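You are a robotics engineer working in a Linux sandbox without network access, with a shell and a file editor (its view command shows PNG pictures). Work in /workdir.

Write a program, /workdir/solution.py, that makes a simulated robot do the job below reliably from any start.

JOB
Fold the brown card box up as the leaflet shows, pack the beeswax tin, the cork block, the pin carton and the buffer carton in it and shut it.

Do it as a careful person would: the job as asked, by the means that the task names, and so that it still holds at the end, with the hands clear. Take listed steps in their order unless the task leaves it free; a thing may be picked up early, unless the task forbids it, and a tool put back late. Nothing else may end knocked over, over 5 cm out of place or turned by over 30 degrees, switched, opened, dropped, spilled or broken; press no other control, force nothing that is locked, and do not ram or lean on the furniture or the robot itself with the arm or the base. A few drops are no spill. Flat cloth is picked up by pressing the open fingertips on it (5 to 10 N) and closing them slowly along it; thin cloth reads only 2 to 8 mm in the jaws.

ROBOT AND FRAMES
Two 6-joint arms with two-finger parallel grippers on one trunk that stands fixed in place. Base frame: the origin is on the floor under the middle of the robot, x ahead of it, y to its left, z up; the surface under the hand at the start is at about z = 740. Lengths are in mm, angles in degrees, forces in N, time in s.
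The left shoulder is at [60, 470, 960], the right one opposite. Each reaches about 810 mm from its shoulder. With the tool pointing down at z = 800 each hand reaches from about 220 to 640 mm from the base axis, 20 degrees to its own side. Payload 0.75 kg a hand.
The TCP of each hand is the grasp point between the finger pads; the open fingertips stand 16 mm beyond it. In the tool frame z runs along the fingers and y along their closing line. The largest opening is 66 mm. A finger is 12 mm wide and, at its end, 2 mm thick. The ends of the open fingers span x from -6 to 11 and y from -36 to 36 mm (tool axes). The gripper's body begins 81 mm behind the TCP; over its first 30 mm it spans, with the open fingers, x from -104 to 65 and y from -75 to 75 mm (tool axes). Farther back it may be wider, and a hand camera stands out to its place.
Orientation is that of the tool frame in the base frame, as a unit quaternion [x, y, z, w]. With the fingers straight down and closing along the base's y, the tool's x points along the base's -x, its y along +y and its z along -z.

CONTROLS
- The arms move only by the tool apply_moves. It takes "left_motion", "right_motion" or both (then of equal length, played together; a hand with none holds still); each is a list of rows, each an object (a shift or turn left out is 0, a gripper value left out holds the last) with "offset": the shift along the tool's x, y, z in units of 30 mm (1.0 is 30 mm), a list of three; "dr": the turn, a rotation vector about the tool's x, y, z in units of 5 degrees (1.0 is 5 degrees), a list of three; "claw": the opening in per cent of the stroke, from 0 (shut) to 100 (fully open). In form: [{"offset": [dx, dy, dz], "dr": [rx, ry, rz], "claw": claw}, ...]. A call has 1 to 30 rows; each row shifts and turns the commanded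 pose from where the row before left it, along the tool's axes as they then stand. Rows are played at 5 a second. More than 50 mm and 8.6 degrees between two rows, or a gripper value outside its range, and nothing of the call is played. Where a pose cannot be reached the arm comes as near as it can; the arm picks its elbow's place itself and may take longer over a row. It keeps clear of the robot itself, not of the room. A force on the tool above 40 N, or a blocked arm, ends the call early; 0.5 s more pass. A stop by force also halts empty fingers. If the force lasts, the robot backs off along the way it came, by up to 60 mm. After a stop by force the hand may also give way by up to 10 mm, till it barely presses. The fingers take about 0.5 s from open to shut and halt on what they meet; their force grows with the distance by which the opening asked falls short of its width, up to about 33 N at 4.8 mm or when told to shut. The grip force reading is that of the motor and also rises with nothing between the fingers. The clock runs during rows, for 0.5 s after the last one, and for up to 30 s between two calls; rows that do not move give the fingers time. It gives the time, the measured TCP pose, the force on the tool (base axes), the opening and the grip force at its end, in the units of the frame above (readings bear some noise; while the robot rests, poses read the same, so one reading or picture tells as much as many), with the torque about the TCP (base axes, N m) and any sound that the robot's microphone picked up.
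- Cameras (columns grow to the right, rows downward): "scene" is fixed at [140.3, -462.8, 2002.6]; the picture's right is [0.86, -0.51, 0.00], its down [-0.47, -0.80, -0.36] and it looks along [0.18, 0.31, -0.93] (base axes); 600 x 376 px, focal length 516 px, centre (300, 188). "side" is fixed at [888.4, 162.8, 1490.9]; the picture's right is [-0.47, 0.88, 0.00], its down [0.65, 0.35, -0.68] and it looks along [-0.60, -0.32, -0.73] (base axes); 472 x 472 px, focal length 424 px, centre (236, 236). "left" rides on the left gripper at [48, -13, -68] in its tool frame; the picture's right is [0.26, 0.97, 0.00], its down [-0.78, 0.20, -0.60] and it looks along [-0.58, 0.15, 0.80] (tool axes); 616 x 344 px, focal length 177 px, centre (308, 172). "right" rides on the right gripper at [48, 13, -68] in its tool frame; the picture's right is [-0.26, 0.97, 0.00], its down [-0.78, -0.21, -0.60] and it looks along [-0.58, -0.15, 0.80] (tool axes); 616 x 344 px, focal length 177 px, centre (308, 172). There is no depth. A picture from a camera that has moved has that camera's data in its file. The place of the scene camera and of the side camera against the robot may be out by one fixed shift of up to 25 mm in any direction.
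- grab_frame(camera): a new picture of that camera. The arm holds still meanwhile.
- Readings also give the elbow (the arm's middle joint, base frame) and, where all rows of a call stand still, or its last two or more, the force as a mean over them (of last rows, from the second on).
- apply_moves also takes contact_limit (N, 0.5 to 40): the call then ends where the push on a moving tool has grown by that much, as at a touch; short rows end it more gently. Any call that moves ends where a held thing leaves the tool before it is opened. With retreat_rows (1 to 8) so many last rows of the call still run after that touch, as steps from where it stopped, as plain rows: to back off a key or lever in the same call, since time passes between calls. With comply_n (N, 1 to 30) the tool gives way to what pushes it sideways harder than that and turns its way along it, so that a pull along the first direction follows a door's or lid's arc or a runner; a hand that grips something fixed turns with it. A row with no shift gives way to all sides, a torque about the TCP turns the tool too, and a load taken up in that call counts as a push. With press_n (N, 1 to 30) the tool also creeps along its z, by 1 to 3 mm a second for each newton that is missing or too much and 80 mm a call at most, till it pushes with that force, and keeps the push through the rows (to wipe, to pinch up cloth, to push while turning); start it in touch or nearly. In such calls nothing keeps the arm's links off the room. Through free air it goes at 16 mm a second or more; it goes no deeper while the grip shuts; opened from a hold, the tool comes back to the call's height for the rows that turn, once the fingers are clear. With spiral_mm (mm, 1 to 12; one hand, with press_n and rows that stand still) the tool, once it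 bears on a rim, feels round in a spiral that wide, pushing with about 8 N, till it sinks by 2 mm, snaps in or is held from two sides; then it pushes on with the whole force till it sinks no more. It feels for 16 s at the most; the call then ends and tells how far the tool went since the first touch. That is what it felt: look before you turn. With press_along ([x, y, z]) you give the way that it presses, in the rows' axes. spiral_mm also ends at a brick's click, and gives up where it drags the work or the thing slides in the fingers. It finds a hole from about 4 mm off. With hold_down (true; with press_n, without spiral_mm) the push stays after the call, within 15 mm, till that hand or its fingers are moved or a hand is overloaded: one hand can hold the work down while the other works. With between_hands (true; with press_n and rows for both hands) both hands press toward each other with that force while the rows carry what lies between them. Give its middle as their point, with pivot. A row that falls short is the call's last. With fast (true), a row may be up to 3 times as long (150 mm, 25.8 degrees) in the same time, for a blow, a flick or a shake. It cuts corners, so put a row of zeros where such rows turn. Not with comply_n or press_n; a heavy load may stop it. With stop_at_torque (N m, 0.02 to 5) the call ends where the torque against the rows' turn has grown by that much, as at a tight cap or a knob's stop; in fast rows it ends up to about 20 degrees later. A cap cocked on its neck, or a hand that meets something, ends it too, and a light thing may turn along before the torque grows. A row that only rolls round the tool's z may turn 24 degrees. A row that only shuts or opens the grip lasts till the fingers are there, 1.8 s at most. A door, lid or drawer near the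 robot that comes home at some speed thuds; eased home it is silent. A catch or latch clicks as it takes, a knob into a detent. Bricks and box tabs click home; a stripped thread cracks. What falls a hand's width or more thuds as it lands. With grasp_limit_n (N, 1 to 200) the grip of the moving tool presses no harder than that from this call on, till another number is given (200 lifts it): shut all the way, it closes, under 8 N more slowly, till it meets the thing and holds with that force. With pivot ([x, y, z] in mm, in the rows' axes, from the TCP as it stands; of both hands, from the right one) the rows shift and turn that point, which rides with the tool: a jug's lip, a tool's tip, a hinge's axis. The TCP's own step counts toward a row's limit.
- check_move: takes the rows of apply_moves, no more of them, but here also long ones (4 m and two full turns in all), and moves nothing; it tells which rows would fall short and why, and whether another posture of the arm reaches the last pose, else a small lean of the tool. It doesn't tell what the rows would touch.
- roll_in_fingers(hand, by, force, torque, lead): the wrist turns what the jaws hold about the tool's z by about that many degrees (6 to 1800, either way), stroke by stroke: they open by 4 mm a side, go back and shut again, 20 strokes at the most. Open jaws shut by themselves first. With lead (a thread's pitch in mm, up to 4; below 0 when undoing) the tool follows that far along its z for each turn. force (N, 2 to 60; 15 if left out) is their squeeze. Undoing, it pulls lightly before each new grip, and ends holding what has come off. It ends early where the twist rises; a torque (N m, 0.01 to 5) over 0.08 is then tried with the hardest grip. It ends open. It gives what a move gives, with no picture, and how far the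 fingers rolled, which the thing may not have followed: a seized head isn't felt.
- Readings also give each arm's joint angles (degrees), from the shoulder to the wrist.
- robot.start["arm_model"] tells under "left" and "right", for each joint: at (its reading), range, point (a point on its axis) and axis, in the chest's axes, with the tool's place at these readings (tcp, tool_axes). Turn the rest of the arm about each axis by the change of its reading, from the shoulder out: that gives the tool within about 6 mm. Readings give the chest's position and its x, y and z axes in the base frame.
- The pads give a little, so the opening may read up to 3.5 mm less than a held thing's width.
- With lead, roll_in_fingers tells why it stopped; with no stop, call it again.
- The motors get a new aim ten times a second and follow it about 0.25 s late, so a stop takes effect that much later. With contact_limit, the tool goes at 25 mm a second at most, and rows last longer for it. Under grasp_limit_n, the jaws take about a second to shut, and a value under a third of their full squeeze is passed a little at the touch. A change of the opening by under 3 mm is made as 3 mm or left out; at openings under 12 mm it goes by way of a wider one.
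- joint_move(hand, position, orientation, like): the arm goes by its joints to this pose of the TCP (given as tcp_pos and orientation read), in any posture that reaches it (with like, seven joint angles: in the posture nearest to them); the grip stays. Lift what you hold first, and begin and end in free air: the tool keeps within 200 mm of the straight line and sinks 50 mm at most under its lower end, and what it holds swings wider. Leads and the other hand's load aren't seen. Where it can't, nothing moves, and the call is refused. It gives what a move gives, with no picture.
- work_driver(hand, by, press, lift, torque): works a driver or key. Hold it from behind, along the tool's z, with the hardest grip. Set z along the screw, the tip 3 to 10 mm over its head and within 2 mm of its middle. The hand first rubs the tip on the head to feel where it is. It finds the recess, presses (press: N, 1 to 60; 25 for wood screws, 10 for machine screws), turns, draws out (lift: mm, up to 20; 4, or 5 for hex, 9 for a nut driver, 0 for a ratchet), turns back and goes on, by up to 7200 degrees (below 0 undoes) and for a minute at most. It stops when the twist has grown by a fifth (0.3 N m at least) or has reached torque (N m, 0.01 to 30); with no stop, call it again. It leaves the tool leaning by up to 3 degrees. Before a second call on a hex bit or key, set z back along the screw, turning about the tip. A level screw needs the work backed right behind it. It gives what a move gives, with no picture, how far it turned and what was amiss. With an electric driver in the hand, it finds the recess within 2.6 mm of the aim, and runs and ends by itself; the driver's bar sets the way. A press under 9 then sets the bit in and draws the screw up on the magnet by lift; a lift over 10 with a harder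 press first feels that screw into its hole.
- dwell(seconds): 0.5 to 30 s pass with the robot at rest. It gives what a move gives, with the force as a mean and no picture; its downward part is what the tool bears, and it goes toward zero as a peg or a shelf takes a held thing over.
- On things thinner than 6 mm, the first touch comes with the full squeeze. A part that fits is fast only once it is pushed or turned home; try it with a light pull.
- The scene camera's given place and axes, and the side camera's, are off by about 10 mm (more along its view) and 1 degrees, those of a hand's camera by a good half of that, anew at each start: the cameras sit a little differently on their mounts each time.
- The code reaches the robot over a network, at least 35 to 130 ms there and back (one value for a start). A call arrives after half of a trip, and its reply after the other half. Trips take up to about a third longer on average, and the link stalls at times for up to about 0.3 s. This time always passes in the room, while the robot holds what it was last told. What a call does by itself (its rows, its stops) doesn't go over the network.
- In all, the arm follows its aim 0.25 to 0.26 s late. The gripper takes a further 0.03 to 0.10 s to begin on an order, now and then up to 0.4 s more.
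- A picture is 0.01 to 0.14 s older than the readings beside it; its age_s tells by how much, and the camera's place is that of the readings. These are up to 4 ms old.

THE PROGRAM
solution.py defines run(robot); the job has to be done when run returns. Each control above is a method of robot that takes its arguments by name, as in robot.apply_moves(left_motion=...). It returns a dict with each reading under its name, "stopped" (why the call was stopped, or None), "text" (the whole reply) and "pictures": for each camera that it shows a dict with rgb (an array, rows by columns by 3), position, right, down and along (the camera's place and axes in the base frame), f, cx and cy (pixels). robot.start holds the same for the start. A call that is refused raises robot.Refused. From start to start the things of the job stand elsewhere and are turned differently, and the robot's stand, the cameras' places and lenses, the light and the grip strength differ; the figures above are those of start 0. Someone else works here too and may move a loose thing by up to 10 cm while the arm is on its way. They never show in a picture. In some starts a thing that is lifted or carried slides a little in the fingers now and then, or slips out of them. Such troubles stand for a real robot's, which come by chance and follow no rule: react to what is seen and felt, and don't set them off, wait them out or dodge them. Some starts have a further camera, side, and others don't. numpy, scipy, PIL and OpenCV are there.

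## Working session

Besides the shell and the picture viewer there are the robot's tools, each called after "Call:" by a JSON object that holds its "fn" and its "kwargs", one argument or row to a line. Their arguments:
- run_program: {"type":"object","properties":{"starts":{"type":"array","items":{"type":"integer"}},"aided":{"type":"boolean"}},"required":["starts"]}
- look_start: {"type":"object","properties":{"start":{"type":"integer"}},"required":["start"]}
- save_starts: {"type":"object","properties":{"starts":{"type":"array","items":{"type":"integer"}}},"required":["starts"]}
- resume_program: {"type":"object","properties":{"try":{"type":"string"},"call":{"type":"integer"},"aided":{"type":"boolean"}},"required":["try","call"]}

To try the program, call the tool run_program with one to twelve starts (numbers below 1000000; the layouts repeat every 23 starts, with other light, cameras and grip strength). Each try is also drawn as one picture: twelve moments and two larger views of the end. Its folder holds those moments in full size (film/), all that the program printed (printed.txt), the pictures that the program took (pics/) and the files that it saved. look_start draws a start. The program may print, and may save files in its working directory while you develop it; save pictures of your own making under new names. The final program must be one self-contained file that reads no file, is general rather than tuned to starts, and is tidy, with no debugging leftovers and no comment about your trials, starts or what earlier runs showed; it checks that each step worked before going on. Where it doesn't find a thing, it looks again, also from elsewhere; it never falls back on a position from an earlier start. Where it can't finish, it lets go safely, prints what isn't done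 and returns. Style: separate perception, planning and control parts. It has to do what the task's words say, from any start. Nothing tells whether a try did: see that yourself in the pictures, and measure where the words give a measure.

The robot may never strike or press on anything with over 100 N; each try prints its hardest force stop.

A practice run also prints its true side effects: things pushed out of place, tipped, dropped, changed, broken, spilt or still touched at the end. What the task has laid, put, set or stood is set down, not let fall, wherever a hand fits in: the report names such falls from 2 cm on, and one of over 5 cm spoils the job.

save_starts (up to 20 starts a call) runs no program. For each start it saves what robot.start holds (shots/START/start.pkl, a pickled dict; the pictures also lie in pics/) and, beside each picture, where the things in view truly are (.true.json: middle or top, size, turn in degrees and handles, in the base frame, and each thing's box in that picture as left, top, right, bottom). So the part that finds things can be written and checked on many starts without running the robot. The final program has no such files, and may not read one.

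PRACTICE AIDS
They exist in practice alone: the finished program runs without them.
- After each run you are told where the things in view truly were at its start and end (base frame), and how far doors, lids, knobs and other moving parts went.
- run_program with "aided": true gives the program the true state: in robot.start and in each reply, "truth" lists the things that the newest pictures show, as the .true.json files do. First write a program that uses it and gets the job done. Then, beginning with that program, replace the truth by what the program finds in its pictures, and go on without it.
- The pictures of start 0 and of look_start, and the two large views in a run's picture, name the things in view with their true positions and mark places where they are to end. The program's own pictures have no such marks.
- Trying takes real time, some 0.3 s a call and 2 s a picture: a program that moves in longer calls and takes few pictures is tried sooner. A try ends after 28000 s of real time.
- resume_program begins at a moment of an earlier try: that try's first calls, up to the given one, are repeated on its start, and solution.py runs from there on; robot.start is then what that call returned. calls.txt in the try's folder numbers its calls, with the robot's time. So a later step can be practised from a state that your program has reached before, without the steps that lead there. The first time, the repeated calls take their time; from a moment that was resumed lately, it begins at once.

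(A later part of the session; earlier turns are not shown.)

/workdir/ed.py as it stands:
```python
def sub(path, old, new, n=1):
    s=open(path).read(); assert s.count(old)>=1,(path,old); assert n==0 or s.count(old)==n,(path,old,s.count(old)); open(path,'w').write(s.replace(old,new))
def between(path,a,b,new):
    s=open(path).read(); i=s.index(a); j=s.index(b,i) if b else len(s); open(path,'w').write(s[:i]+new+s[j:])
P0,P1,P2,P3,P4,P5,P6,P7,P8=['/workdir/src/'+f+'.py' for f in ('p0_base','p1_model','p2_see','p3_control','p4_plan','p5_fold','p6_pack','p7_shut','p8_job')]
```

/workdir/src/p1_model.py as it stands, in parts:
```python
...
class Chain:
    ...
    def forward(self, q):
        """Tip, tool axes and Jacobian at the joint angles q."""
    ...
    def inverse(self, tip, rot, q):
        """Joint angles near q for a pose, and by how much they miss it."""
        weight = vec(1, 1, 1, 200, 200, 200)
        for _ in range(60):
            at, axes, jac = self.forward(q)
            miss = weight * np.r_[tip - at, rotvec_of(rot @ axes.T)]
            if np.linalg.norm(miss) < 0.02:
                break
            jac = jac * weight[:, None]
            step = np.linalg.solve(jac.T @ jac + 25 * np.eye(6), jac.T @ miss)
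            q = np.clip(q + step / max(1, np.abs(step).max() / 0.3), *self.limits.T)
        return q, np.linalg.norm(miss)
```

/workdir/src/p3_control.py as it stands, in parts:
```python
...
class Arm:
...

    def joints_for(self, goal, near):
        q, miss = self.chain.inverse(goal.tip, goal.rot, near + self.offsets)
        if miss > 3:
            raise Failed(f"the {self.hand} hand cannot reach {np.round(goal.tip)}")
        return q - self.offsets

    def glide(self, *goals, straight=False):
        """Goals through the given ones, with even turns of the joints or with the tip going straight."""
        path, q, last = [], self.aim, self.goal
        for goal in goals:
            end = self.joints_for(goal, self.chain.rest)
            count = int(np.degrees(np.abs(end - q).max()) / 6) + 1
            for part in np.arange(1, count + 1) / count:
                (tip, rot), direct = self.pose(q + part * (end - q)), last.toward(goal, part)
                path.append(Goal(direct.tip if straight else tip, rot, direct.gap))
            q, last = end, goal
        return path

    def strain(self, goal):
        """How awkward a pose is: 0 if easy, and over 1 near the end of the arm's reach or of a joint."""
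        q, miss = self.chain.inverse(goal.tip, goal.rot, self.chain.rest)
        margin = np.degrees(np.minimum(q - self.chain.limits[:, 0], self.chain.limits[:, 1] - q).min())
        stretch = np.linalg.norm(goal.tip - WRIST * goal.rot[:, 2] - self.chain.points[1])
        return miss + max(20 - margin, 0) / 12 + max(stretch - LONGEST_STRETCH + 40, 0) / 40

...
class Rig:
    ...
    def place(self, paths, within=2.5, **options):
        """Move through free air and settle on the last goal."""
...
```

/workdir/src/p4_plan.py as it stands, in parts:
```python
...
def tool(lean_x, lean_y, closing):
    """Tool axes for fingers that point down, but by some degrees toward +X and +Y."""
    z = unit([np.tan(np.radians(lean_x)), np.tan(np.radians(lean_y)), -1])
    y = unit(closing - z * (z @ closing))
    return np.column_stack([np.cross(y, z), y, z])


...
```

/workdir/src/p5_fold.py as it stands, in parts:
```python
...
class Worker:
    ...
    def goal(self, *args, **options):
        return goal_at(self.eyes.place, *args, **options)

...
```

```bash
cd /workdir; python3 - <<'E'
from ed import *
sub(P1,'''        return q, np.linalg.norm(miss)
''','''        return q, np.linalg.norm(miss)

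    def posture(self, tip, rot):
        """Joint angles for a pose with the elbow up and the wrist unflipped, and by how much they miss it."""
        q = self.rest * [1, 1, 1, 1, 1, 0]
        q[0] = self.bearing(tip)
        swing = self.forward(q)[1].T @ rot
        q[5] = np.arctan2(swing[1, 0] - swing[0, 1], swing[0, 0] + swing[1, 1]) * np.sign(self.axes[5] @ self.tool[:, 2])
        tries = (self.inverse(tip, rot, q + [0, 0, 0, 0, 0, turns]) for turns in (0, -np.sign(q[5]) * np.pi))
        first = next(tries)
        return first if first[1] < 1 else min(first, *tries, key=lambda found: found[1])

    def bearing(self, tip):
        """The angle of the first joint at which the arm points at a place."""
        now, wanted = (np.arctan2(*(point - self.points[0])[1::-1]) for point in (self.tip, tip))
        return self.rest[0] + (wanted - now) * np.sign(self.axes[0][2])
''')
sub(P3,'''    def joints_for(self, goal, near):
        q, miss = self.chain.inverse(goal.tip, goal.rot, near + self.offsets)
''','''    def joints_for(self, goal, near=None):
        solve = self.chain.posture if near is None else partial(self.chain.inverse, q=near + self.offsets)
        q, miss = solve(goal.tip, goal.rot)
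''')
sub(P3,"self.joints_for(goal, self.chain.rest)","self.joints_for(goal)")
sub(P3,"self.chain.inverse(goal.tip, goal.rot, self.chain.rest)","self.chain.posture(goal.tip, goal.rot)")
E
python3 dry.py 585 "[(340,-108,-3),(340,15,3)]" 0
```

```text
(340, -108, -3)
   3 fold the right side up jump=14@163
   5 fold the right front ear in plat=13@183
   6 fold the front wall up jump=15@208 plat=10@210
   7 bend the wall top hands=11@248
   8 roll the inner wall in plat=13@277 hands=12@281
   11 fold the back wall up ell=588@210 plat=9@55<52 liml1=3@210
   15 fold the flap jump=18@327
(340, 15, 3)
   2 fold the left side up jump=16@163
   4 fold the left front ear in plat=13@183
   6 fold the front wall up plat=9@210
   7 bend the wall top hands=11@248
   8 roll the inner wall in hands=12@281
   11 fold the back wall up plat=10@55<52
```

```bash
cd /workdir; ./R ""
```

```text
(no output)
```

Call:
{"fn": "run_program", "kwargs": {
  "starts": [4,11,0],
  "aided": true
}}

```text
start 4: the program ran to its end; ended at 624 s after 251 calls; force stops 4, the hardest at 46 N; side effects: none; picture: runs/073_start4/film.png
truly, at the start (base frame, mm): brown card box middle [364.0, -168.0, 741.0], turned -88.0 degrees; beeswax tin middle [420.0, 192.0, 758.0], turned -60.0 degrees; brown card box inside top [365.0, -168.0, 743.0], turned -88.0 degrees; cork block middle [348.0, 151.0, 758.0], turned -52.0 degrees; pin carton middle [507.0, -416.0, 758.0], turned 18.0 degrees; buffer carton middle [539.0, -493.0, 758.0], turned 29.0 degrees; brown card box left side middle [359.0, -40.0, 741.0], turned to 0.0 degrees (shut 90.0, open 0.0); brown card box left front ear middle [273.0, -44.0, 741.0], turned to -0.0 degrees (shut 90.0, open 0.0); brown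 card box left back ear middle [441.0, -37.0, 741.0], turned to 0.0 degrees (shut 90.0, open 0.0); finish goods board middle [379.0, 168.0, 744.0], turned -60.0 degrees; brown card box left lid wing middle [523.0, -44.0, 741.0], turned to 0.0 degrees (shut 90.0, open 0.0); brown card box front wall middle [280.0, -172.0, 741.0], turned to -0.0 degrees (shut 90.0, open 0.0); brown card box back wall middle [447.0, -165.0, 741.0], turned to -0.0 degrees (shut 90.0, open 0.0); brown card box wall top middle [256.0, -172.0, 741.0], turned to -0.0 degrees (shut 90.0, open 0.0); brown card box inner wall middle [231.0, -173.0, 741.0], turned to -0.0 degrees (shut 90.0, open 0.0); brown card box right side middle [369.0, -296.0, 741.0], turned to 0.0 degrees (shut 90.0, open 0.0)
truly, at the end (base frame, mm): brown card box middle [350.0, -92.0, 741.0], turned -92.0 degrees; beeswax tin middle [420.0, 192.0, 758.0], turned -60.0 degrees; brown card box inside top [352.0, -92.0, 743.0], turned -92.0 degrees; cork block middle [348.0, 151.0, 758.0], turned -52.0 degrees; pin carton middle [507.0, -416.0, 758.0], turned 18.0 degrees; buffer carton middle [539.0, -493.0, 758.0], turned 29.0 degrees; brown card box left side middle [353.0, 15.0, 763.0], turned to 88.8 degrees (shut 90.0, open 0.0); brown card box right side middle [347.0, -199.0, 763.0], turned to 88.4 degrees (shut 90.0, open 0.0); brown card box left back ear middle [435.0, 20.0, 763.0], turned to -17.0 degrees (shut 90.0, open 0.0); brown card box right back ear middle [429.0, -208.0, 763.0], turned to -15.5 degrees (shut 90.0, open 0.0); brown card box left front ear middle [292.0, -11.0, 764.0], turned to 86.5 degrees (shut 90.0, open 0.0); brown card box right front ear middle [288.0, -170.0, 764.0], turned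 to 87.2 degrees (shut 90.0, open 0.0); brown card box inner wall middle [281.0, -90.0, 789.0], turned to 77.1 degrees (shut 90.0, open 0.0); finish goods board middle [379.0, 168.0, 744.0], turned -60.0 degrees; brown card box wall top middle [262.0, -90.0, 779.0], turned to 30.6 degrees (shut 90.0, open 0.0); brown card box right lid wing middle [511.0, -214.0, 742.0], turned to 0.3 degrees (shut 90.0, open 0.0)
truly, parts that move: brown card box left side turns from 90 (shut) to 0 (open) degrees: 0 at the start, 0 to 148.3 on the way, 88.8 at the end; brown card box left front ear turns from 90 (shut) to 0 (open) degrees: -0 at the start, -36.1 to 145.1 on the way, 86.5 at the end; brown card box left back ear turns from 90 (shut) to 0 (open) degrees: 0 at the start, -36 to 0.2 on the way, -17 at the end; brown card box left lid wing turns from 90 (shut) to 0 (open) degrees: 0 at the start, 0 to 0.3 on the way, 0.2 at the end; brown card box front wall turns from 90 (shut) to 0 (open) degrees: -0 at the start, -0 to 90.7 on the way, 52.2 at the end; brown card box back wall turns from 90 (shut) to 0 (open) degrees: -0 at the start, -0.2 to 0.9 on the way, 0 at the end; brown card box wall top turns from 90 (shut) to 0 (open) degrees: -0 at the start, -0 to 58.4 on the way, 30.6 at the end; brown card box inner wall turns from 90 (shut) to 0 (open) degrees: -0 at the start, -0 to 140.2 on the way, 77.1 at the end

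start 11: the program ran to its end; ended at 566 s after 198 calls; force stops 2, the hardest at 40 N; side effects: none; picture: runs/073_start11/film.png
truly, at the start (base frame, mm): brown card box middle [370.0, 13.0, 741.0], turned -67.0 degrees; beeswax tin middle [566.0, 365.0, 758.0], turned -45.0 degrees; brown card box inside top [372.0, 13.0, 743.0], turned -67.0 degrees; cork block middle [507.0, 307.0, 758.0], turned -37.0 degrees; pin carton middle [487.0, -202.0, 758.0], turned 35.0 degrees; buffer carton middle [540.0, -266.0, 758.0], turned 46.0 degrees; brown card box right side middle [420.0, -105.0, 741.0], turned to 0.0 degrees (shut 90.0, open 0.0); brown card box right front ear middle [342.0, -138.0, 741.0], turned to -0.0 degrees (shut 90.0, open 0.0); brown card box left back ear middle [396.0, 163.0, 741.0], turned to 0.0 degrees (shut 90.0, open 0.0); brown card box right back ear middle [496.0, -72.0, 741.0], turned to 0.0 degrees (shut 90.0, open 0.0); brown card box left side middle [320.0, 131.0, 741.0], turned to 0.0 degrees (shut 90.0, open 0.0); brown card box left lid wing middle [475.0, 185.0, 741.0], turned to 0.0 degrees (shut 90.0, open 0.0); spare goods board middle [518.0, -239.0, 744.0], turned 40.0 degrees; brown card box front wall middle [294.0, -20.0, 741.0], turned to -0.0 degrees (shut 90.0, open 0.0); brown card box wall top middle [271.0, -30.0, 741.0], turned to -0.0 degrees (shut 90.0, open 0.0); brown card box inner wall middle [248.0, -39.0, 741.0], turned to -0.0 degrees (shut 90.0, open 0.0)
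truly, at the end (base frame, mm): brown card box middle [354.0, 16.0, 741.0], turned -85.0 degrees; beeswax tin middle [566.0, 365.0, 758.0], turned -45.0 degrees; brown card box inside top [356.0, 17.0, 743.0], turned -85.0 degrees; cork block middle [507.0, 307.0, 758.0], turned -37.0 degrees; pin carton middle [487.0, -202.0, 758.0], turned 35.0 degrees; buffer carton middle [540.0, -266.0, 758.0], turned 46.0 degrees; brown card box left side middle [344.0, 123.0, 763.0], turned to 87.2 degrees (shut 90.0, open 0.0); brown card box right side middle [364.0, -90.0, 763.0], turned to 87.7 degrees (shut 90.0, open 0.0); brown card box left back ear middle [425.0, 136.0, 763.0], turned to -12.0 degrees (shut 90.0, open 0.0); brown card box right back ear middle [447.0, -88.0, 763.0], turned to -12.7 degrees (shut 90.0, open 0.0); brown card box right front ear middle [303.0, -69.0, 764.0], turned to 87.1 degrees (shut 90.0, open 0.0); brown card box left front ear middle [287.0, 91.0, 764.0], turned to 87.0 degrees (shut 90.0, open 0.0); brown card box inner wall middle [286.0, 10.0, 789.0], turned to 76.9 degrees (shut 90.0, open 0.0); brown card box left lid wing middle [506.0, 149.0, 742.0], turned to 0.2 degrees (shut 90.0, open 0.0); brown card box wall top middle [266.0, 8.0, 779.0], turned to 31.6 degrees (shut 90.0, open 0.0); brown card box back wall middle [437.0, 24.0, 741.0], turned to 0.0 degrees (shut 90.0, open 0.0)
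truly, parts that move: brown card box right side turns from 90 (shut) to 0 (open) degrees: 0 at the start, 0 to 146.5 on the way, 87.7 at the end; brown card box right front ear turns from 90 (shut) to 0 (open) degrees: -0 at the start, -27.9 to 146 on the way, 87.1 at the end; brown card box left back ear turns from 90 (shut) to 0 (open) degrees: 0 at the start, -27.1 to 0.1 on the way, -12 at the end; brown card box right back ear turns from 90 (shut) to 0 (open) degrees: 0 at the start, -27.9 to 0.1 on the way, -12.7 at the end; brown card box left side turns from 90 (shut) to 0 (open) degrees: 0 at the start, 0 to 145.7 on the way, 87.2 at the end; brown card box left lid wing turns from 90 (shut) to 0 (open) degrees: 0 at the start, 0 to 0.2 on the way, 0.2 at the end; brown card box front wall turns from 90 (shut) to 0 (open) degrees: -0 at the start, -0 to 90.8 on the way, 52.4 at the end; brown card box wall top turns from 90 (shut) to 0 (open) degrees: -0 at the start, -0 to 59 on the way, 31.6 at the end

start 0: the program ran to its end; ended at 530 s after 190 calls; force stops 2, the hardest at 41 N; side effects: none; picture: runs/073_start0/film.png
truly, at the start (base frame, mm): brown card box middle [328.0, -99.0, 741.0], turned -83.0 degrees; beeswax tin middle [407.0, 185.0, 758.0], turned -88.0 degrees; brown card box inside top [329.0, -99.0, 743.0], turned -83.0 degrees; cork block middle [324.0, 183.0, 758.0], turned -80.0 degrees; pin carton middle [322.0, -381.0, 758.0], turned 95.0 degrees; buffer carton middle [404.0, -366.0, 758.0], turned 106.0 degrees; brown card box right back ear middle [424.0, -216.0, 741.0], turned to 0.0 degrees (shut 90.0, open 0.0); brown card box right side middle [342.0, -226.0, 741.0], turned to 0.0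 degrees (shut 90.0, open 0.0); spare goods board middle [369.0, -373.0, 744.0], turned 100.0 degrees; brown card box right lid wing middle [504.0, -197.0, 741.0], turned to 0.0 degrees (shut 90.0, open 0.0); brown card box right front ear middle [257.0, -236.0, 741.0], turned to -0.0 degrees (shut 90.0, open 0.0); brown card box back wall middle [410.0, -89.0, 741.0], turned to -0.0 degrees (shut 90.0, open 0.0); brown card box left side middle [313.0, 29.0, 741.0], turned to 0.0 degrees (shut 90.0, open 0.0); brown card box left front ear middle [228.0, 19.0, 741.0], turned to -0.0 degrees (shut 90.0, open 0.0); brown card box lid middle [488.0, -80.0, 741.0], turned to -0.0 degrees (shut 90.0, open 0.0); brown card box front wall middle [245.0, -108.0, 741.0], turned to -0.0 degrees (shut 90.0, open 0.0)
truly, at the end (base frame, mm): brown card box middle [351.0, -51.0, 741.0], turned -89.0 degrees; beeswax tin middle [407.0, 185.0, 758.0], turned -88.0 degrees; brown card box inside top [353.0, -51.0, 743.0], turned -89.0 degrees; cork block middle [324.0, 183.0, 758.0], turned -80.0 degrees; pin carton middle [322.0, -381.0, 758.0], turned 95.0 degrees; buffer carton middle [404.0, -366.0, 758.0], turned 106.0 degrees; brown card box left side middle [350.0, 56.0, 763.0], turned to 88.1 degrees (shut 90.0, open 0.0); brown card box right side middle [353.0, -159.0, 763.0], turned to 87.8 degrees (shut 90.0, open 0.0); brown card box left back ear middle [432.0, 63.0, 763.0], turned to -14.2 degrees (shut 90.0, open 0.0); brown card box right back ear middle [435.0, -163.0, 763.0], turned to -12.8 degrees (shut 90.0, open 0.0); brown card box left front ear middle [290.0, 28.0, 764.0], turned to 86.7 degrees (shut 90.0, open 0.0); brown card box right front ear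 middle [293.0, -132.0, 764.0], turned to 87.2 degrees (shut 90.0, open 0.0); finish goods board middle [359.0, 184.0, 744.0], turned -88.0 degrees; brown card box inner wall middle [283.0, -52.0, 790.0], turned to 76.1 degrees (shut 90.0, open 0.0); brown card box wall top middle [263.0, -53.0, 779.0], turned to 31.6 degrees (shut 90.0, open 0.0); brown card box left lid wing middle [514.0, 69.0, 742.0], turned to 0.0 degrees (shut 90.0, open 0.0)
truly, parts that move: brown card box right back ear turns from 90 (shut) to 0 (open) degrees: 0 at the start, -28.2 to 0.1 on the way, -12.8 at the end; brown card box right side turns from 90 (shut) to 0 (open) degrees: 0 at the start, 0 to 146.6 on the way, 87.8 at the end; brown card box right lid wing turns from 90 (shut) to 0 (open) degrees: 0 at the start, 0 to 0.4 on the way, 0.3 at the end; brown card box right front ear turns from 90 (shut) to 0 (open) degrees: -0 at the start, -28.2 to 146.5 on the way, 87.2 at the end; brown card box back wall turns from 90 (shut) to 0 (open) degrees: -0 at the start, -0.2 to 1 on the way, 0 at the end; brown card box left side turns from 90 (shut) to 0 (open) degrees: 0 at the start, 0 to 147.1 on the way, 88.1 at the end; brown card box left front ear turns from 90 (shut) to 0 (open) degrees: -0 at the start, -30.6 to 145.4 on the way, 86.7 at the end; brown card box lid turns from 90 (shut) to 0 (open) degrees: -0 at the start, -0.2 to -0 on the way, -0 at the end
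```

```bash
cd /workdir; ./S 073 "^==\|FIT\|PRINT" 190
```

```text
##### 073_start0
== 0 find the blank @ 0 t=0 real=0 
== 1 calibrate @ 9 t=22 real=17 (340,-55,0)
  FIT 112 0.67 270 base (341,-56,0) off(2.6,0.8,0.1)  
== 2 fold the left side up @ 28 t=50 real=41 
  FIT 112 0.67 298 base (340,-59,-1) off(-0.9,1.8,-0.2) LS=87(-1) LFE=-11(+3) LBE=-10(+4) 
== 3 fold the right side up @ 47 t=115 real=96 
  FIT 140 0.70 325 base (341,-57,-1) off(-0.8,1.0,0.5) LS=87(-0) RS=88(+1) LFE=-14(+1) RFE=-11(+3) LBE=-13(+1) RBE=-9(+4) 
== 4 fold the left front ear in @ 66 t=181 real=147 
  FIT 147 0.70 328 base (339,-56,-0) off(-1.1,1.3,-0.1) LS=86(+1) RS=88(+1) LFE=86(-0) RFE=-13(+0) LBE=-14(+1) RBE=-12(+1) WT=4(+4) 
== 5 fold the right front ear in @ 84 t=245 real=206 
  FIT 144 0.69 326 base (338,-54,-0) off(-1.3,1.8,-0.1) LS=86(+1) RS=87(+1) LFE=86(-0) RFE=87(-1) LBE=-14(+0) RBE=-12(+1) 
== 6 fold the front wall up @ 100 t=307 real=258 
  FIT 145 0.68 335 base (348,-54,-0) off(-1.7,0.8,-0.2) LS=78(+0) RS=78(+1) LFE=86(-0) RFE=86(-0) LBE=-15(-0) RBE=-13(+0) FW=49(-2) 
== 7 bend the wall top @ 116 t=378 real=318 
  FIT 152 0.70 337 base (348,-54,-0) off(-2.4,1.2,-0.1) LS=78(+0) RS=78(+1) LFE=86(-0) RFE=86(-0) LBE=-15(-0) RBE=-13(+0) FW=47(-0) IW=53(-0) 
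== 8 roll the inner wall in @ 132 t=442 real=365 
  FIT 125 0.71 294 base (350,-53,1) off(-2.5,1.1,-0.1) LS=88(-0) RS=88(+0) LFE=84(-2) RFE=85(-2) LBE=-15(-0) RBE=-13(+0) FW=51(-1) WT=43(+12) IW=69(-7) 
  PRINT Interrupted: stopped in row 4 (right hand): the force on the tool passed its limit at 41 N (the readings are from after the stop); the commanded pose is now the me
  FIT 136 0.71 297 base (349,-51,1) off(-1.6,1.5,-0.1) LS=88(-0) RS=89(+1) LFE=79(-8) RFE=84(-4) LBE=-15(-0) RBE=-13(+0) FW=51(-1) WT=40(+9) IW=71(-5) 
  PRINT Interrupted: stopped in row 4 (right hand): the force on the tool passed its limit at 41 N (the readings are from after the stop); the commanded pose is now the me
  FIT 139 0.72 298 base (349,-50,1) off(-1.6,0.9,-0.2) LS=88(+0) RS=89(+1) LFE=78(-9) RFE=83(-5) LBE=-15(-0) RBE=-13(+0) FW=52(-1) WT=38(+7) IW=73(-3) 
== FAILED could not roll the inner wall in
##### 073_start11
== 0 find the blank @ 0 t=0 real=0 
== 1 calibrate @ 7 t=19 real=16 (340,10,2)
  FIT 97 0.62 279 base (349,11,12) off(0.4,-1.9,0.6)  
  FIT 111 0.66 273 base (347,6,5) off(-1.1,-1.3,0.7)  
== 2 fold the left side up @ 36 t=64 real=53 
  FIT 114 0.67 294 base (347,4,4) off(-2.4,-0.6,0.0) LS=87(-0) LFE=-10(+3) LBE=-9(+3) 
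== 3 fold the right side up @ 55 t=130 real=107 
  FIT 137 0.70 320 base (347,7,5) off(-2.9,-1.2,0.9) LS=86(-0) RS=87(-0) LFE=-12(+0) RFE=-11(+2) LBE=-12(+0) RBE=-9(+4) WT=4(+4) 
== 4 fold the left front ear in @ 74 t=197 real=161 
  FIT 149 0.72 321 base (346,8,5) off(-3.2,-1.0,0.4) LS=86(+0) RS=88(+1) LFE=88(+1) RFE=-13(+0) LBE=-12(-0) RBE=-12(+1) WT=4(+4) IW=4(+4) 
== 5 fold the right front ear in @ 90 t=259 real=217 
  FIT 146 0.70 323 base (343,9,5) off(-3.6,-0.6,0.9) LS=86(+0) RS=86(+1) LFE=88(+1) RFE=88(+1) LBE=-12(-0) RBE=-13(+0) WT=5(+5) IW=4(+4) 
== 6 fold the front wall up @ 107 t=324 real=270 
  FIT 144 0.69 330 base (348,10,5) off(-3.5,-0.6,0.1) LS=77(-0) RS=79(+1) LFE=87(+1) RFE=87(+1) LBE=-13(-1) RBE=-13(-0) FW=49(-2) 
== 7 bend the wall top @ 123 t=398 real=331 
  FIT 154 0.71 339 base (347,11,5) off(-3.5,-1.1,0.1) LS=78(+0) RS=79(+1) LFE=86(-0) RFE=86(+0) LBE=-13(-1) RBE=-13(-0) FW=45(+0) IW=57(+2) 
== 8 roll the inner wall in @ 140 t=468 real=381 
  FIT 125 0.70 294 base (350,11,6) off(-3.9,-1.1,-0.0) LS=87(-0) RS=88(-0) LFE=85(-2) RFE=86(-1) LBE=-13(-1) RBE=-13(-1) FW=53(+1) WT=43(+11) IW=67(-10) 
  PRINT Interrupted: stopped in row 2 (right hand): the force on the tool passed its limit at 40 N (the readings are from after the stop); the commanded pose is now the me
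  FIT 138 0.72 292 base (350,13,6) off(-4.3,-1.2,-0.1) LS=87(+0) RS=89(+1) LFE=84(-3) RFE=87(+0) LBE=-12(-0) RBE=-13(-0) FW=53(+0) WT=40(+9) IW=71(-6) 
  PRINT Interrupted: stopped in row 4 (right hand): the force on the tool passed its limit at 40 N (the readings are from after the stop); the commanded pose is now the me
  FIT 135 0.71 295 base (350,16,6) off(-4.3,-0.4,0.9) LS=88(+0) RS=89(+1) LFE=89(+2) RFE=87(+0) LBE=-12(-0) RBE=-13(-0) FW=53(+1) WT=38(+7) IW=72(-5) 
== FAILED could not roll the inner wall in
##### 073_start4
== 0 find the blank @ 0 t=0 real=0 
== 1 calibrate @ 9 t=22 real=17 (340,-105,-2)
  FIT 96 0.62 265 base (349,-109,-3) off(-2.0,-2.8,0.4)  
  FIT 96 0.61 266 base (342,-106,-2) off(-1.5,-2.6,-0.1)  
== 2 fold the left side up @ 38 t=67 real=56 
  FIT 93 0.62 291 base (346,-106,-3) off(-0.3,-1.3,-0.1) LS=88(-0) LFE=-13(+5) LBE=-10(+7) 
== 3 fold the right side up @ 58 t=133 real=110 
  PRINT Interrupted: stopped in row 5 (right hand): the force on the tool passed its limit at 41 N (the readings are from after the stop); the commanded pose is now the me
  FIT 110 0.63 294 base (345,-104,-3) off(-1.0,-2.4,-0.0) LS=88(-0) LFE=-15(+2) LBE=-15(+2) 
  PRINT Interrupted: stopped in row 5 (left hand): the force on the tool passed its limit at 40 N (the readings are from after the stop); the commanded pose is now the mea
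  FIT 114 0.64 292 base (344,-98,-3) off(-1.1,-2.0,-0.2) LS=88(-0) LFE=-16(+1) LBE=-16(+1) 
  FIT 110 0.62 311 base (343,-94,-3) off(-1.0,-3.2,0.3) LS=88(-1) RS=88(-0) LFE=-16(+1) RFE=-10(+6) LBE=-17(+1) RBE=-6(+10) 
== 4 fold the left front ear in @ 117 t=263 real=214 
  FIT 124 0.65 310 base (345,-91,-3) off(-1.9,-2.7,0.2) LS=86(+0) RS=88(-0) LFE=86(-0) RFE=-14(+2) LBE=-17(+0) RBE=-12(+3) WT=5(+5) IW=4(+4) 
== 5 fold the right front ear in @ 133 t=323 real=262 
  FIT 126 0.65 314 base (344,-103,-2) off(-1.5,-2.3,-0.1) LS=86(+0) RS=87(-0) LFE=86(-0) RFE=-15(+1) LBE=-17(+0) RBE=-14(+2) WT=5(+5) IW=4(+4) 
  FIT 123 0.64 312 base (344,-102,-2) off(-1.9,-2.0,-0.0) LS=86(+0) RS=87(+0) LFE=86(-1) RFE=87(+0) LBE=-17(-0) RBE=-15(+1) WT=5(+5) IW=5(+5) 
== 6 fold the front wall up @ 159 t=400 real=320 
  FIT 123 0.63 327 base (348,-101,-2) off(-1.6,-2.5,0.2) LS=77(+0) RS=78(+0) LFE=86(-0) RFE=87(+0) LBE=-17(-0) RBE=-15(+0) FW=48(-2) 
== 7 bend the wall top @ 177 t=472 real=379 
  FIT 129 0.64 333 base (348,-99,-2) off(-2.2,-2.0,0.1) LS=78(+0) RS=79(+1) LFE=86(-0) RFE=86(+0) LBE=-17(-0) RBE=-15(+0) FW=46(+0) IW=55(+1) 
== 8 roll the inner wall in @ 194 t=537 real=414 
  FIT 108 0.66 291 base (348,-97,-1) off(-1.7,-2.1,0.6) LS=88(-1) RS=88(-1) LFE=84(-3) RFE=86(-1) LBE=-17(-0) RBE=-15(+0) FW=51(-1) WT=44(+13) IW=70(-8) 
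  PRINT Interrupted: stopped in row 3 (right hand): the force on the tool passed its limit at 46 N (the readings are from after the stop); the commanded pose is now the me
  FIT 119 0.66 291 base (349,-96,-1) off(-1.4,-2.1,0.6) LS=89(-0) RS=89(+1) LFE=84(-2) RFE=83(-5) LBE=-17(-0) RBE=-15(+0) FW=52(-1) WT=40(+9) IW=73(-4) 
  PRINT Interrupted: stopped in row 3 (right hand): the force on the tool passed its limit at 42 N (the readings are from after the stop); the commanded pose is now the me
  FIT 120 0.67 291 base (348,-94,-1) off(-1.9,-2.0,0.6) LS=89(+0) RS=89(+1) LFE=85(-2) RFE=82(-5) LBE=-17(-0) RBE=-15(+0) FW=52(-0) WT=38(+7) IW=74(-3) 
== FAILED could not roll the inner wall in
```

```bash
cd /workdir; ./L 073_start0 8 8 | cut -c1-190 | grep "roll_inne" | head -26; ./L 073_start0 6 6 | grep tip_up | cut -c1-190; ./L 073_start4 3 3 | grep -v "let_go\|lift\|approach" | cut -c1-200 | head -34
```

```text
#138 roll_inne:274 R(-105.9,-41.0,71.8) e(-0.2,-1.0,0.4) P(0,0,-2) w2.6  |  
#139 roll_inne:277 R(-83.7,-38.6,69.0) e(-1.4,1.4,-0.1) P(1,3,-3) w30.8  | FW=62 WT=3 IW=65 
#140 roll_inne:277 R(-77.2,-38.1,63.7) e(-0.2,1.9,0.3) P(1,0,-5) w37.8  | FW=67 IW=74 
#141 roll_inne:277 R(-74.6,-38.9,55.8) e(-2.0,1.1,-0.3) P(0,-2,-4) w40.8  | WT=7 IW=88 
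#142 roll_inne:277 R(-68.5,-38.9,49.6) e(-0.2,1.1,1.7) P(1,3,-12) w44.2  | LFE=90 RFE=94 FW=73 IW=95 
#143 roll_inne:277 R(-65.3,-38.9,38.8) e(-2.4,1.1,-0.7) P(0,4,-9) w41.5  | box=349,-55,0 LS=89 RS=89 LFE=88 RFE=88 FW=76 WT=10 IW=114 
#144 roll_inne:277 R(-60.0,-38.6,34.7) e(-1.3,1.4,3.1) P(0,6,-14) w35.8  | LFE=90 RFE=90 FW=82 IW=120 
#145 roll_inne:277 R(-57.3,-38.4,25.1) e(-1.9,1.6,0.3) P(-1,4,-7) w25.4  | FW=90 IW=139 
#146 roll_inne:278 R(-55.6,-37.8,20.6) e(2.4,2.2,-0.4) P(-1,-7,6) w13.4  | LS=91 WT=31 IW=133 
#147 roll_inne:281 R(-57.4,-38.1,20.0) e(0.6,1.9,-1.0) P(7,3,1) w11.4  | box=350,-55,0 RS=91 WT=50 IW=125 
#148 roll_inne:281 R(-56.0,-38.6,21.3) e(2.0,1.4,0.3) P(0,-6,5) w9.5  | WT=52 
#149 roll_inne:281 R(-56.7,-38.7,21.5) e(1.3,1.3,0.5) P(9,6,-2) w11.1  | box=351,-55,1/t1 WT=59 IW=120 
#150 roll_inne:281 R(-53.8,-38.6,21.8) e(4.2,1.4,0.8) P(-2,-7,7) w9.5  | box=352,-54,1 WT=56 IW=122 
#151 roll_inne:282 R(-54.2,-38.9,21.6) e(3.8,1.1,1.6) P(5,4,-3) w8.0  | WT=59 IW=120 
#162 roll_inne:274 R(-81.7,-39.1,63.1) e(1.3,0.9,0.8) P(-1,0,-1) w35.1  |  
#163 roll_inne:277 R(-74.2,-40.5,42.3) e(-9.5,-0.5,3.2) P(11,16,-25) w40.1  | LS=91 RS=91 LFE=110 RFE=111 FW=58 WT=35 IW=89 
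#164 roll_inne:277 R(-71.4,-39.8,43.0) e(-13.1,0.2,12.1) P(3,3,-8) w36.6  | LFE=117 RFE=118 stopped in row 4 (right hand): the force on the tool passed its limit at 41 N (the readings are fr
#179 roll_inne:274 R(-83.6,-38.4,62.8) e(-0.1,1.6,0.2) P(-1,-1,-2) w35.6  |  
#180 roll_inne:277 R(-73.1,-41.8,42.4) e(-8.3,-1.8,3.1) P(10,15,-22) w40.7  | LS=91 RS=91 LFE=108 RFE=108 FW=57 WT=34 IW=89 
#181 roll_inne:277 R(-69.4,-41.1,43.4) e(-11.0,-1.1,12.3) P(2,1,-8) w36.1  | LFE=116 RFE=116 FW=59 stopped in row 4 (right hand): the force on the tool passed its limit at 41 N (the readings
#107 tip_up:208 L(79.0,109.1,50.6) e(6.1,-1.9,5.9) P(1,0,-6) w1.8 R(79.0,-112.0,48.0) e(6.1,-1.3,3.4) P(3,3,-9) w1.8  | box=340,-55,0/t71 FW=71 
#108 tip_up:208 L(70.3,109.0,46.2) e(-2.7,-2.1,1.6) P(3,-3,-15) w1.9 R(69.3,-112.1,43.9) e(-3.6,-1.5,-0.8) P(7,4,-20) w1.9  | box=340,-55,0/t89 LS=80 LFE=90 RFE=89 FW=89 
#109 tip_up:210 L(51.7,109.7,46.5) e(2.7,-1.3,1.8) P(-5,6,-4) w1.8 R(49.7,-111.8,43.5) e(0.8,-1.1,-1.2) P(-4,-4,-5) w1.8  | box=340,-55,0/t90 
#110 tip_up:211  |  
#111 tip_up:212 L(-3.9,111.0,33.8) e(4.5,0.2,9.6) P(3,-5,-0) w1.8 R(-3.7,-110.4,34.3) e(4.7,0.5,10.0) P(2,3,-1) w1.8  | box=359,-55,0/t17 LFE=86 RFE=86 FW=51 
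#112 tip_up:212 L(-8.1,110.9,24.1) e(0.3,0.1,-0.2) P(5,-5,-2) w1.8 R(-8.7,-110.5,23.7) e(-0.3,0.4,-0.6) P(3,2,-2) w1.8  | box=350,-55,0/t2 LS=78 
== 3 fold the right side up @ 58 t=133 real=110 
  gl 83 0.60 252 base (347,-107,-3) off(1.0,-1.7,-0.4) LS=89(+0) LFE=-13(+4) LBE=-11(+7) 
#62 hold_down:45 L(-3.2,46.2,11.3) e(-3.2,1.2,0.3) P(4,-3,-2)  |  
#63 hold_down:46 L(-1.2,44.7,3.4) e(-1.2,-0.3,0.4) P(-4,6,-21)  | box=346,-104,-3 
#64 scoop:143 R(0.5,-124.2,17.9) e(0.5,1.0,0.2) P(0,0,-2)  |  
#65 scoop:144 R(-1.1,-126.0,5.9) e(-1.1,-8.8,0.1) P(10,21,-24)  |  
#66 scoop:147 L(-1.0,45.2,3.4) e(-1.0,0.2,0.4) P(2,-2,-5) R(0.4,-121.5,6.3) e(0.4,-4.3,0.5) P(-2,-3,-1)  | box=347,-103,-3 stopped in row 5 (right hand): the force on the tool passed its limit at 41 N
  PRINT Interrupted: stopped in row 5 (right hand): the force on the tool passed its limit at 41 N (the readings are from after the stop); the commanded pose is now the me
  FIT 110 0.63 294 base (345,-104,-3) off(-1.0,-2.4,-0.0) LS=88(-0) LFE=-15(+2) LBE=-15(+2) 
  gl 82 0.58 255 base (346,-104,-3) off(0.3,-2.4,-0.2) LS=89(+0) LFE=-15(+2) LBE=-15(+2) 
#79 hold_down:45 L(-0.4,45.1,9.1) e(-0.4,0.1,-1.9) P(3,-3,-2)  |  
#80 hold_down:46 L(-0.9,46.3,3.6) e(-0.9,1.3,0.6) P(-5,9,-22)  | box=346,-101,-3 
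#81 scoop:143 R(1.1,-124.0,18.8) e(1.1,1.2,1.1) P(0,0,-2)  | box=345,-101,-3 
#82 scoop:144 R(0.1,-126.8,5.7) e(0.1,-9.6,0.0) P(10,22,-26)  |  
#83 scoop:147 L(-0.9,47.9,3.1) e(-0.9,2.9,0.1) P(1,-9,-22) R(1.9,-114.2,7.8) e(1.9,3.0,2.1) P(4,17,-8)  | box=345,-99,-3 
#84 scoop:151 R(1.9,-112.7,18.6) e(0.1,-1.6,-4.8) P(1,15,4)  | box=346,-99,-3 RS=15 
#85 scoop:151 R(-7.4,-82.1,36.8) e(-9.3,23.0,3.0) P(-1,0,4)  | RS=4 
#86 scoop:157 L(-1.0,47.8,3.2) e(-1.0,2.8,0.2) P(-3,6,-23) R(0.7,-137.1,37.0) e(0.7,-1.9,-2.0) P(-3,-2,3)  |  
#87 scoop:143 R(1.0,-124.8,18.0) e(1.0,0.4,0.3) P(3,2,-1)  |  
#88 scoop:144 R(1.1,-124.0,6.0) e(1.1,-6.8,0.2) P(5,17,-20)  | box=345,-99,-3 
#89 scoop:147 L(-1.5,46.2,5.9) e(-1.5,1.2,2.9) P(1,-1,0) R(-1.4,-112.2,7.7) e(-1.4,5.0,2.0) P(0,0,-0)  | box=345,-97,-3 stopped in row 5 (left hand): the force on the tool passed its limit at 40 N (th
  PRINT Interrupted: stopped in row 5 (left hand): the force on the tool passed its limit at 40 N (the readings are from after the stop); the commanded pose is now the mea
  FIT 114 0.64 292 base (344,-98,-3) off(-1.1,-2.0,-0.2) LS=88(-0) LFE=-16(+1) LBE=-16(+1) 
  gl 84 0.59 253 base (345,-98,-3) off(-0.2,-2.2,-0.4) LS=88(+0) LFE=-16(+1) LBE=-16(+1) 
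#102 hold_down:45 L(-0.4,44.8,10.1) e(-0.4,-0.2,-0.9) P(2,-4,-2)  |  
#103 hold_down:46 L(0.4,44.3,3.6) e(0.4,-0.7,0.6) P(-4,7,-24)  | box=344,-94,-3 
#104 scoop:143 R(0.4,-122.4,20.3) e(0.4,2.8,2.5) P(0,0,-1)  |  
#105 scoop:144 R(-0.6,-125.5,5.9) e(-0.6,-8.3,0.1) P(7,17,-20)  |  
#106 scoop:147 L(0.1,45.8,3.4) e(0.1,0.8,0.4) P(-1,-5,-20) R(-0.1,-113.9,8.0) e(-0.1,3.3,2.2) P(5,16,-2)  | box=344,-93,-3 
#107 scoop:151 R(0.2,-111.6,20.0) e(0.3,-0.9,-3.4) P(0,13,2)  | RS=20 
#108 scoop:151 R(0.3,-105.3,31.7) e(0.5,-0.6,-2.1) P(2,15,-3)  | RS=38 
#109 scoop:157 L(0.2,46.0,3.4) e(0.2,1.0,0.4) P(-5,7,-26) R(0.6,-138.0,36.6) e(0.6,-2.8,-2.3) P(-3,-2,2)  | RS=16 
#110 fold_up:163 R(1.4,-115.3,17.9) e(1.4,-3.3,-3.4) P(1,1,-2)  |  
#111 fold_up:164 R(0.7,-51.3,37.8) e(0.7,-2.3,1.4) P(8,12,-18)  | box=344,-92,-3 RS=142 RFE=-14 RBE=-14 
```

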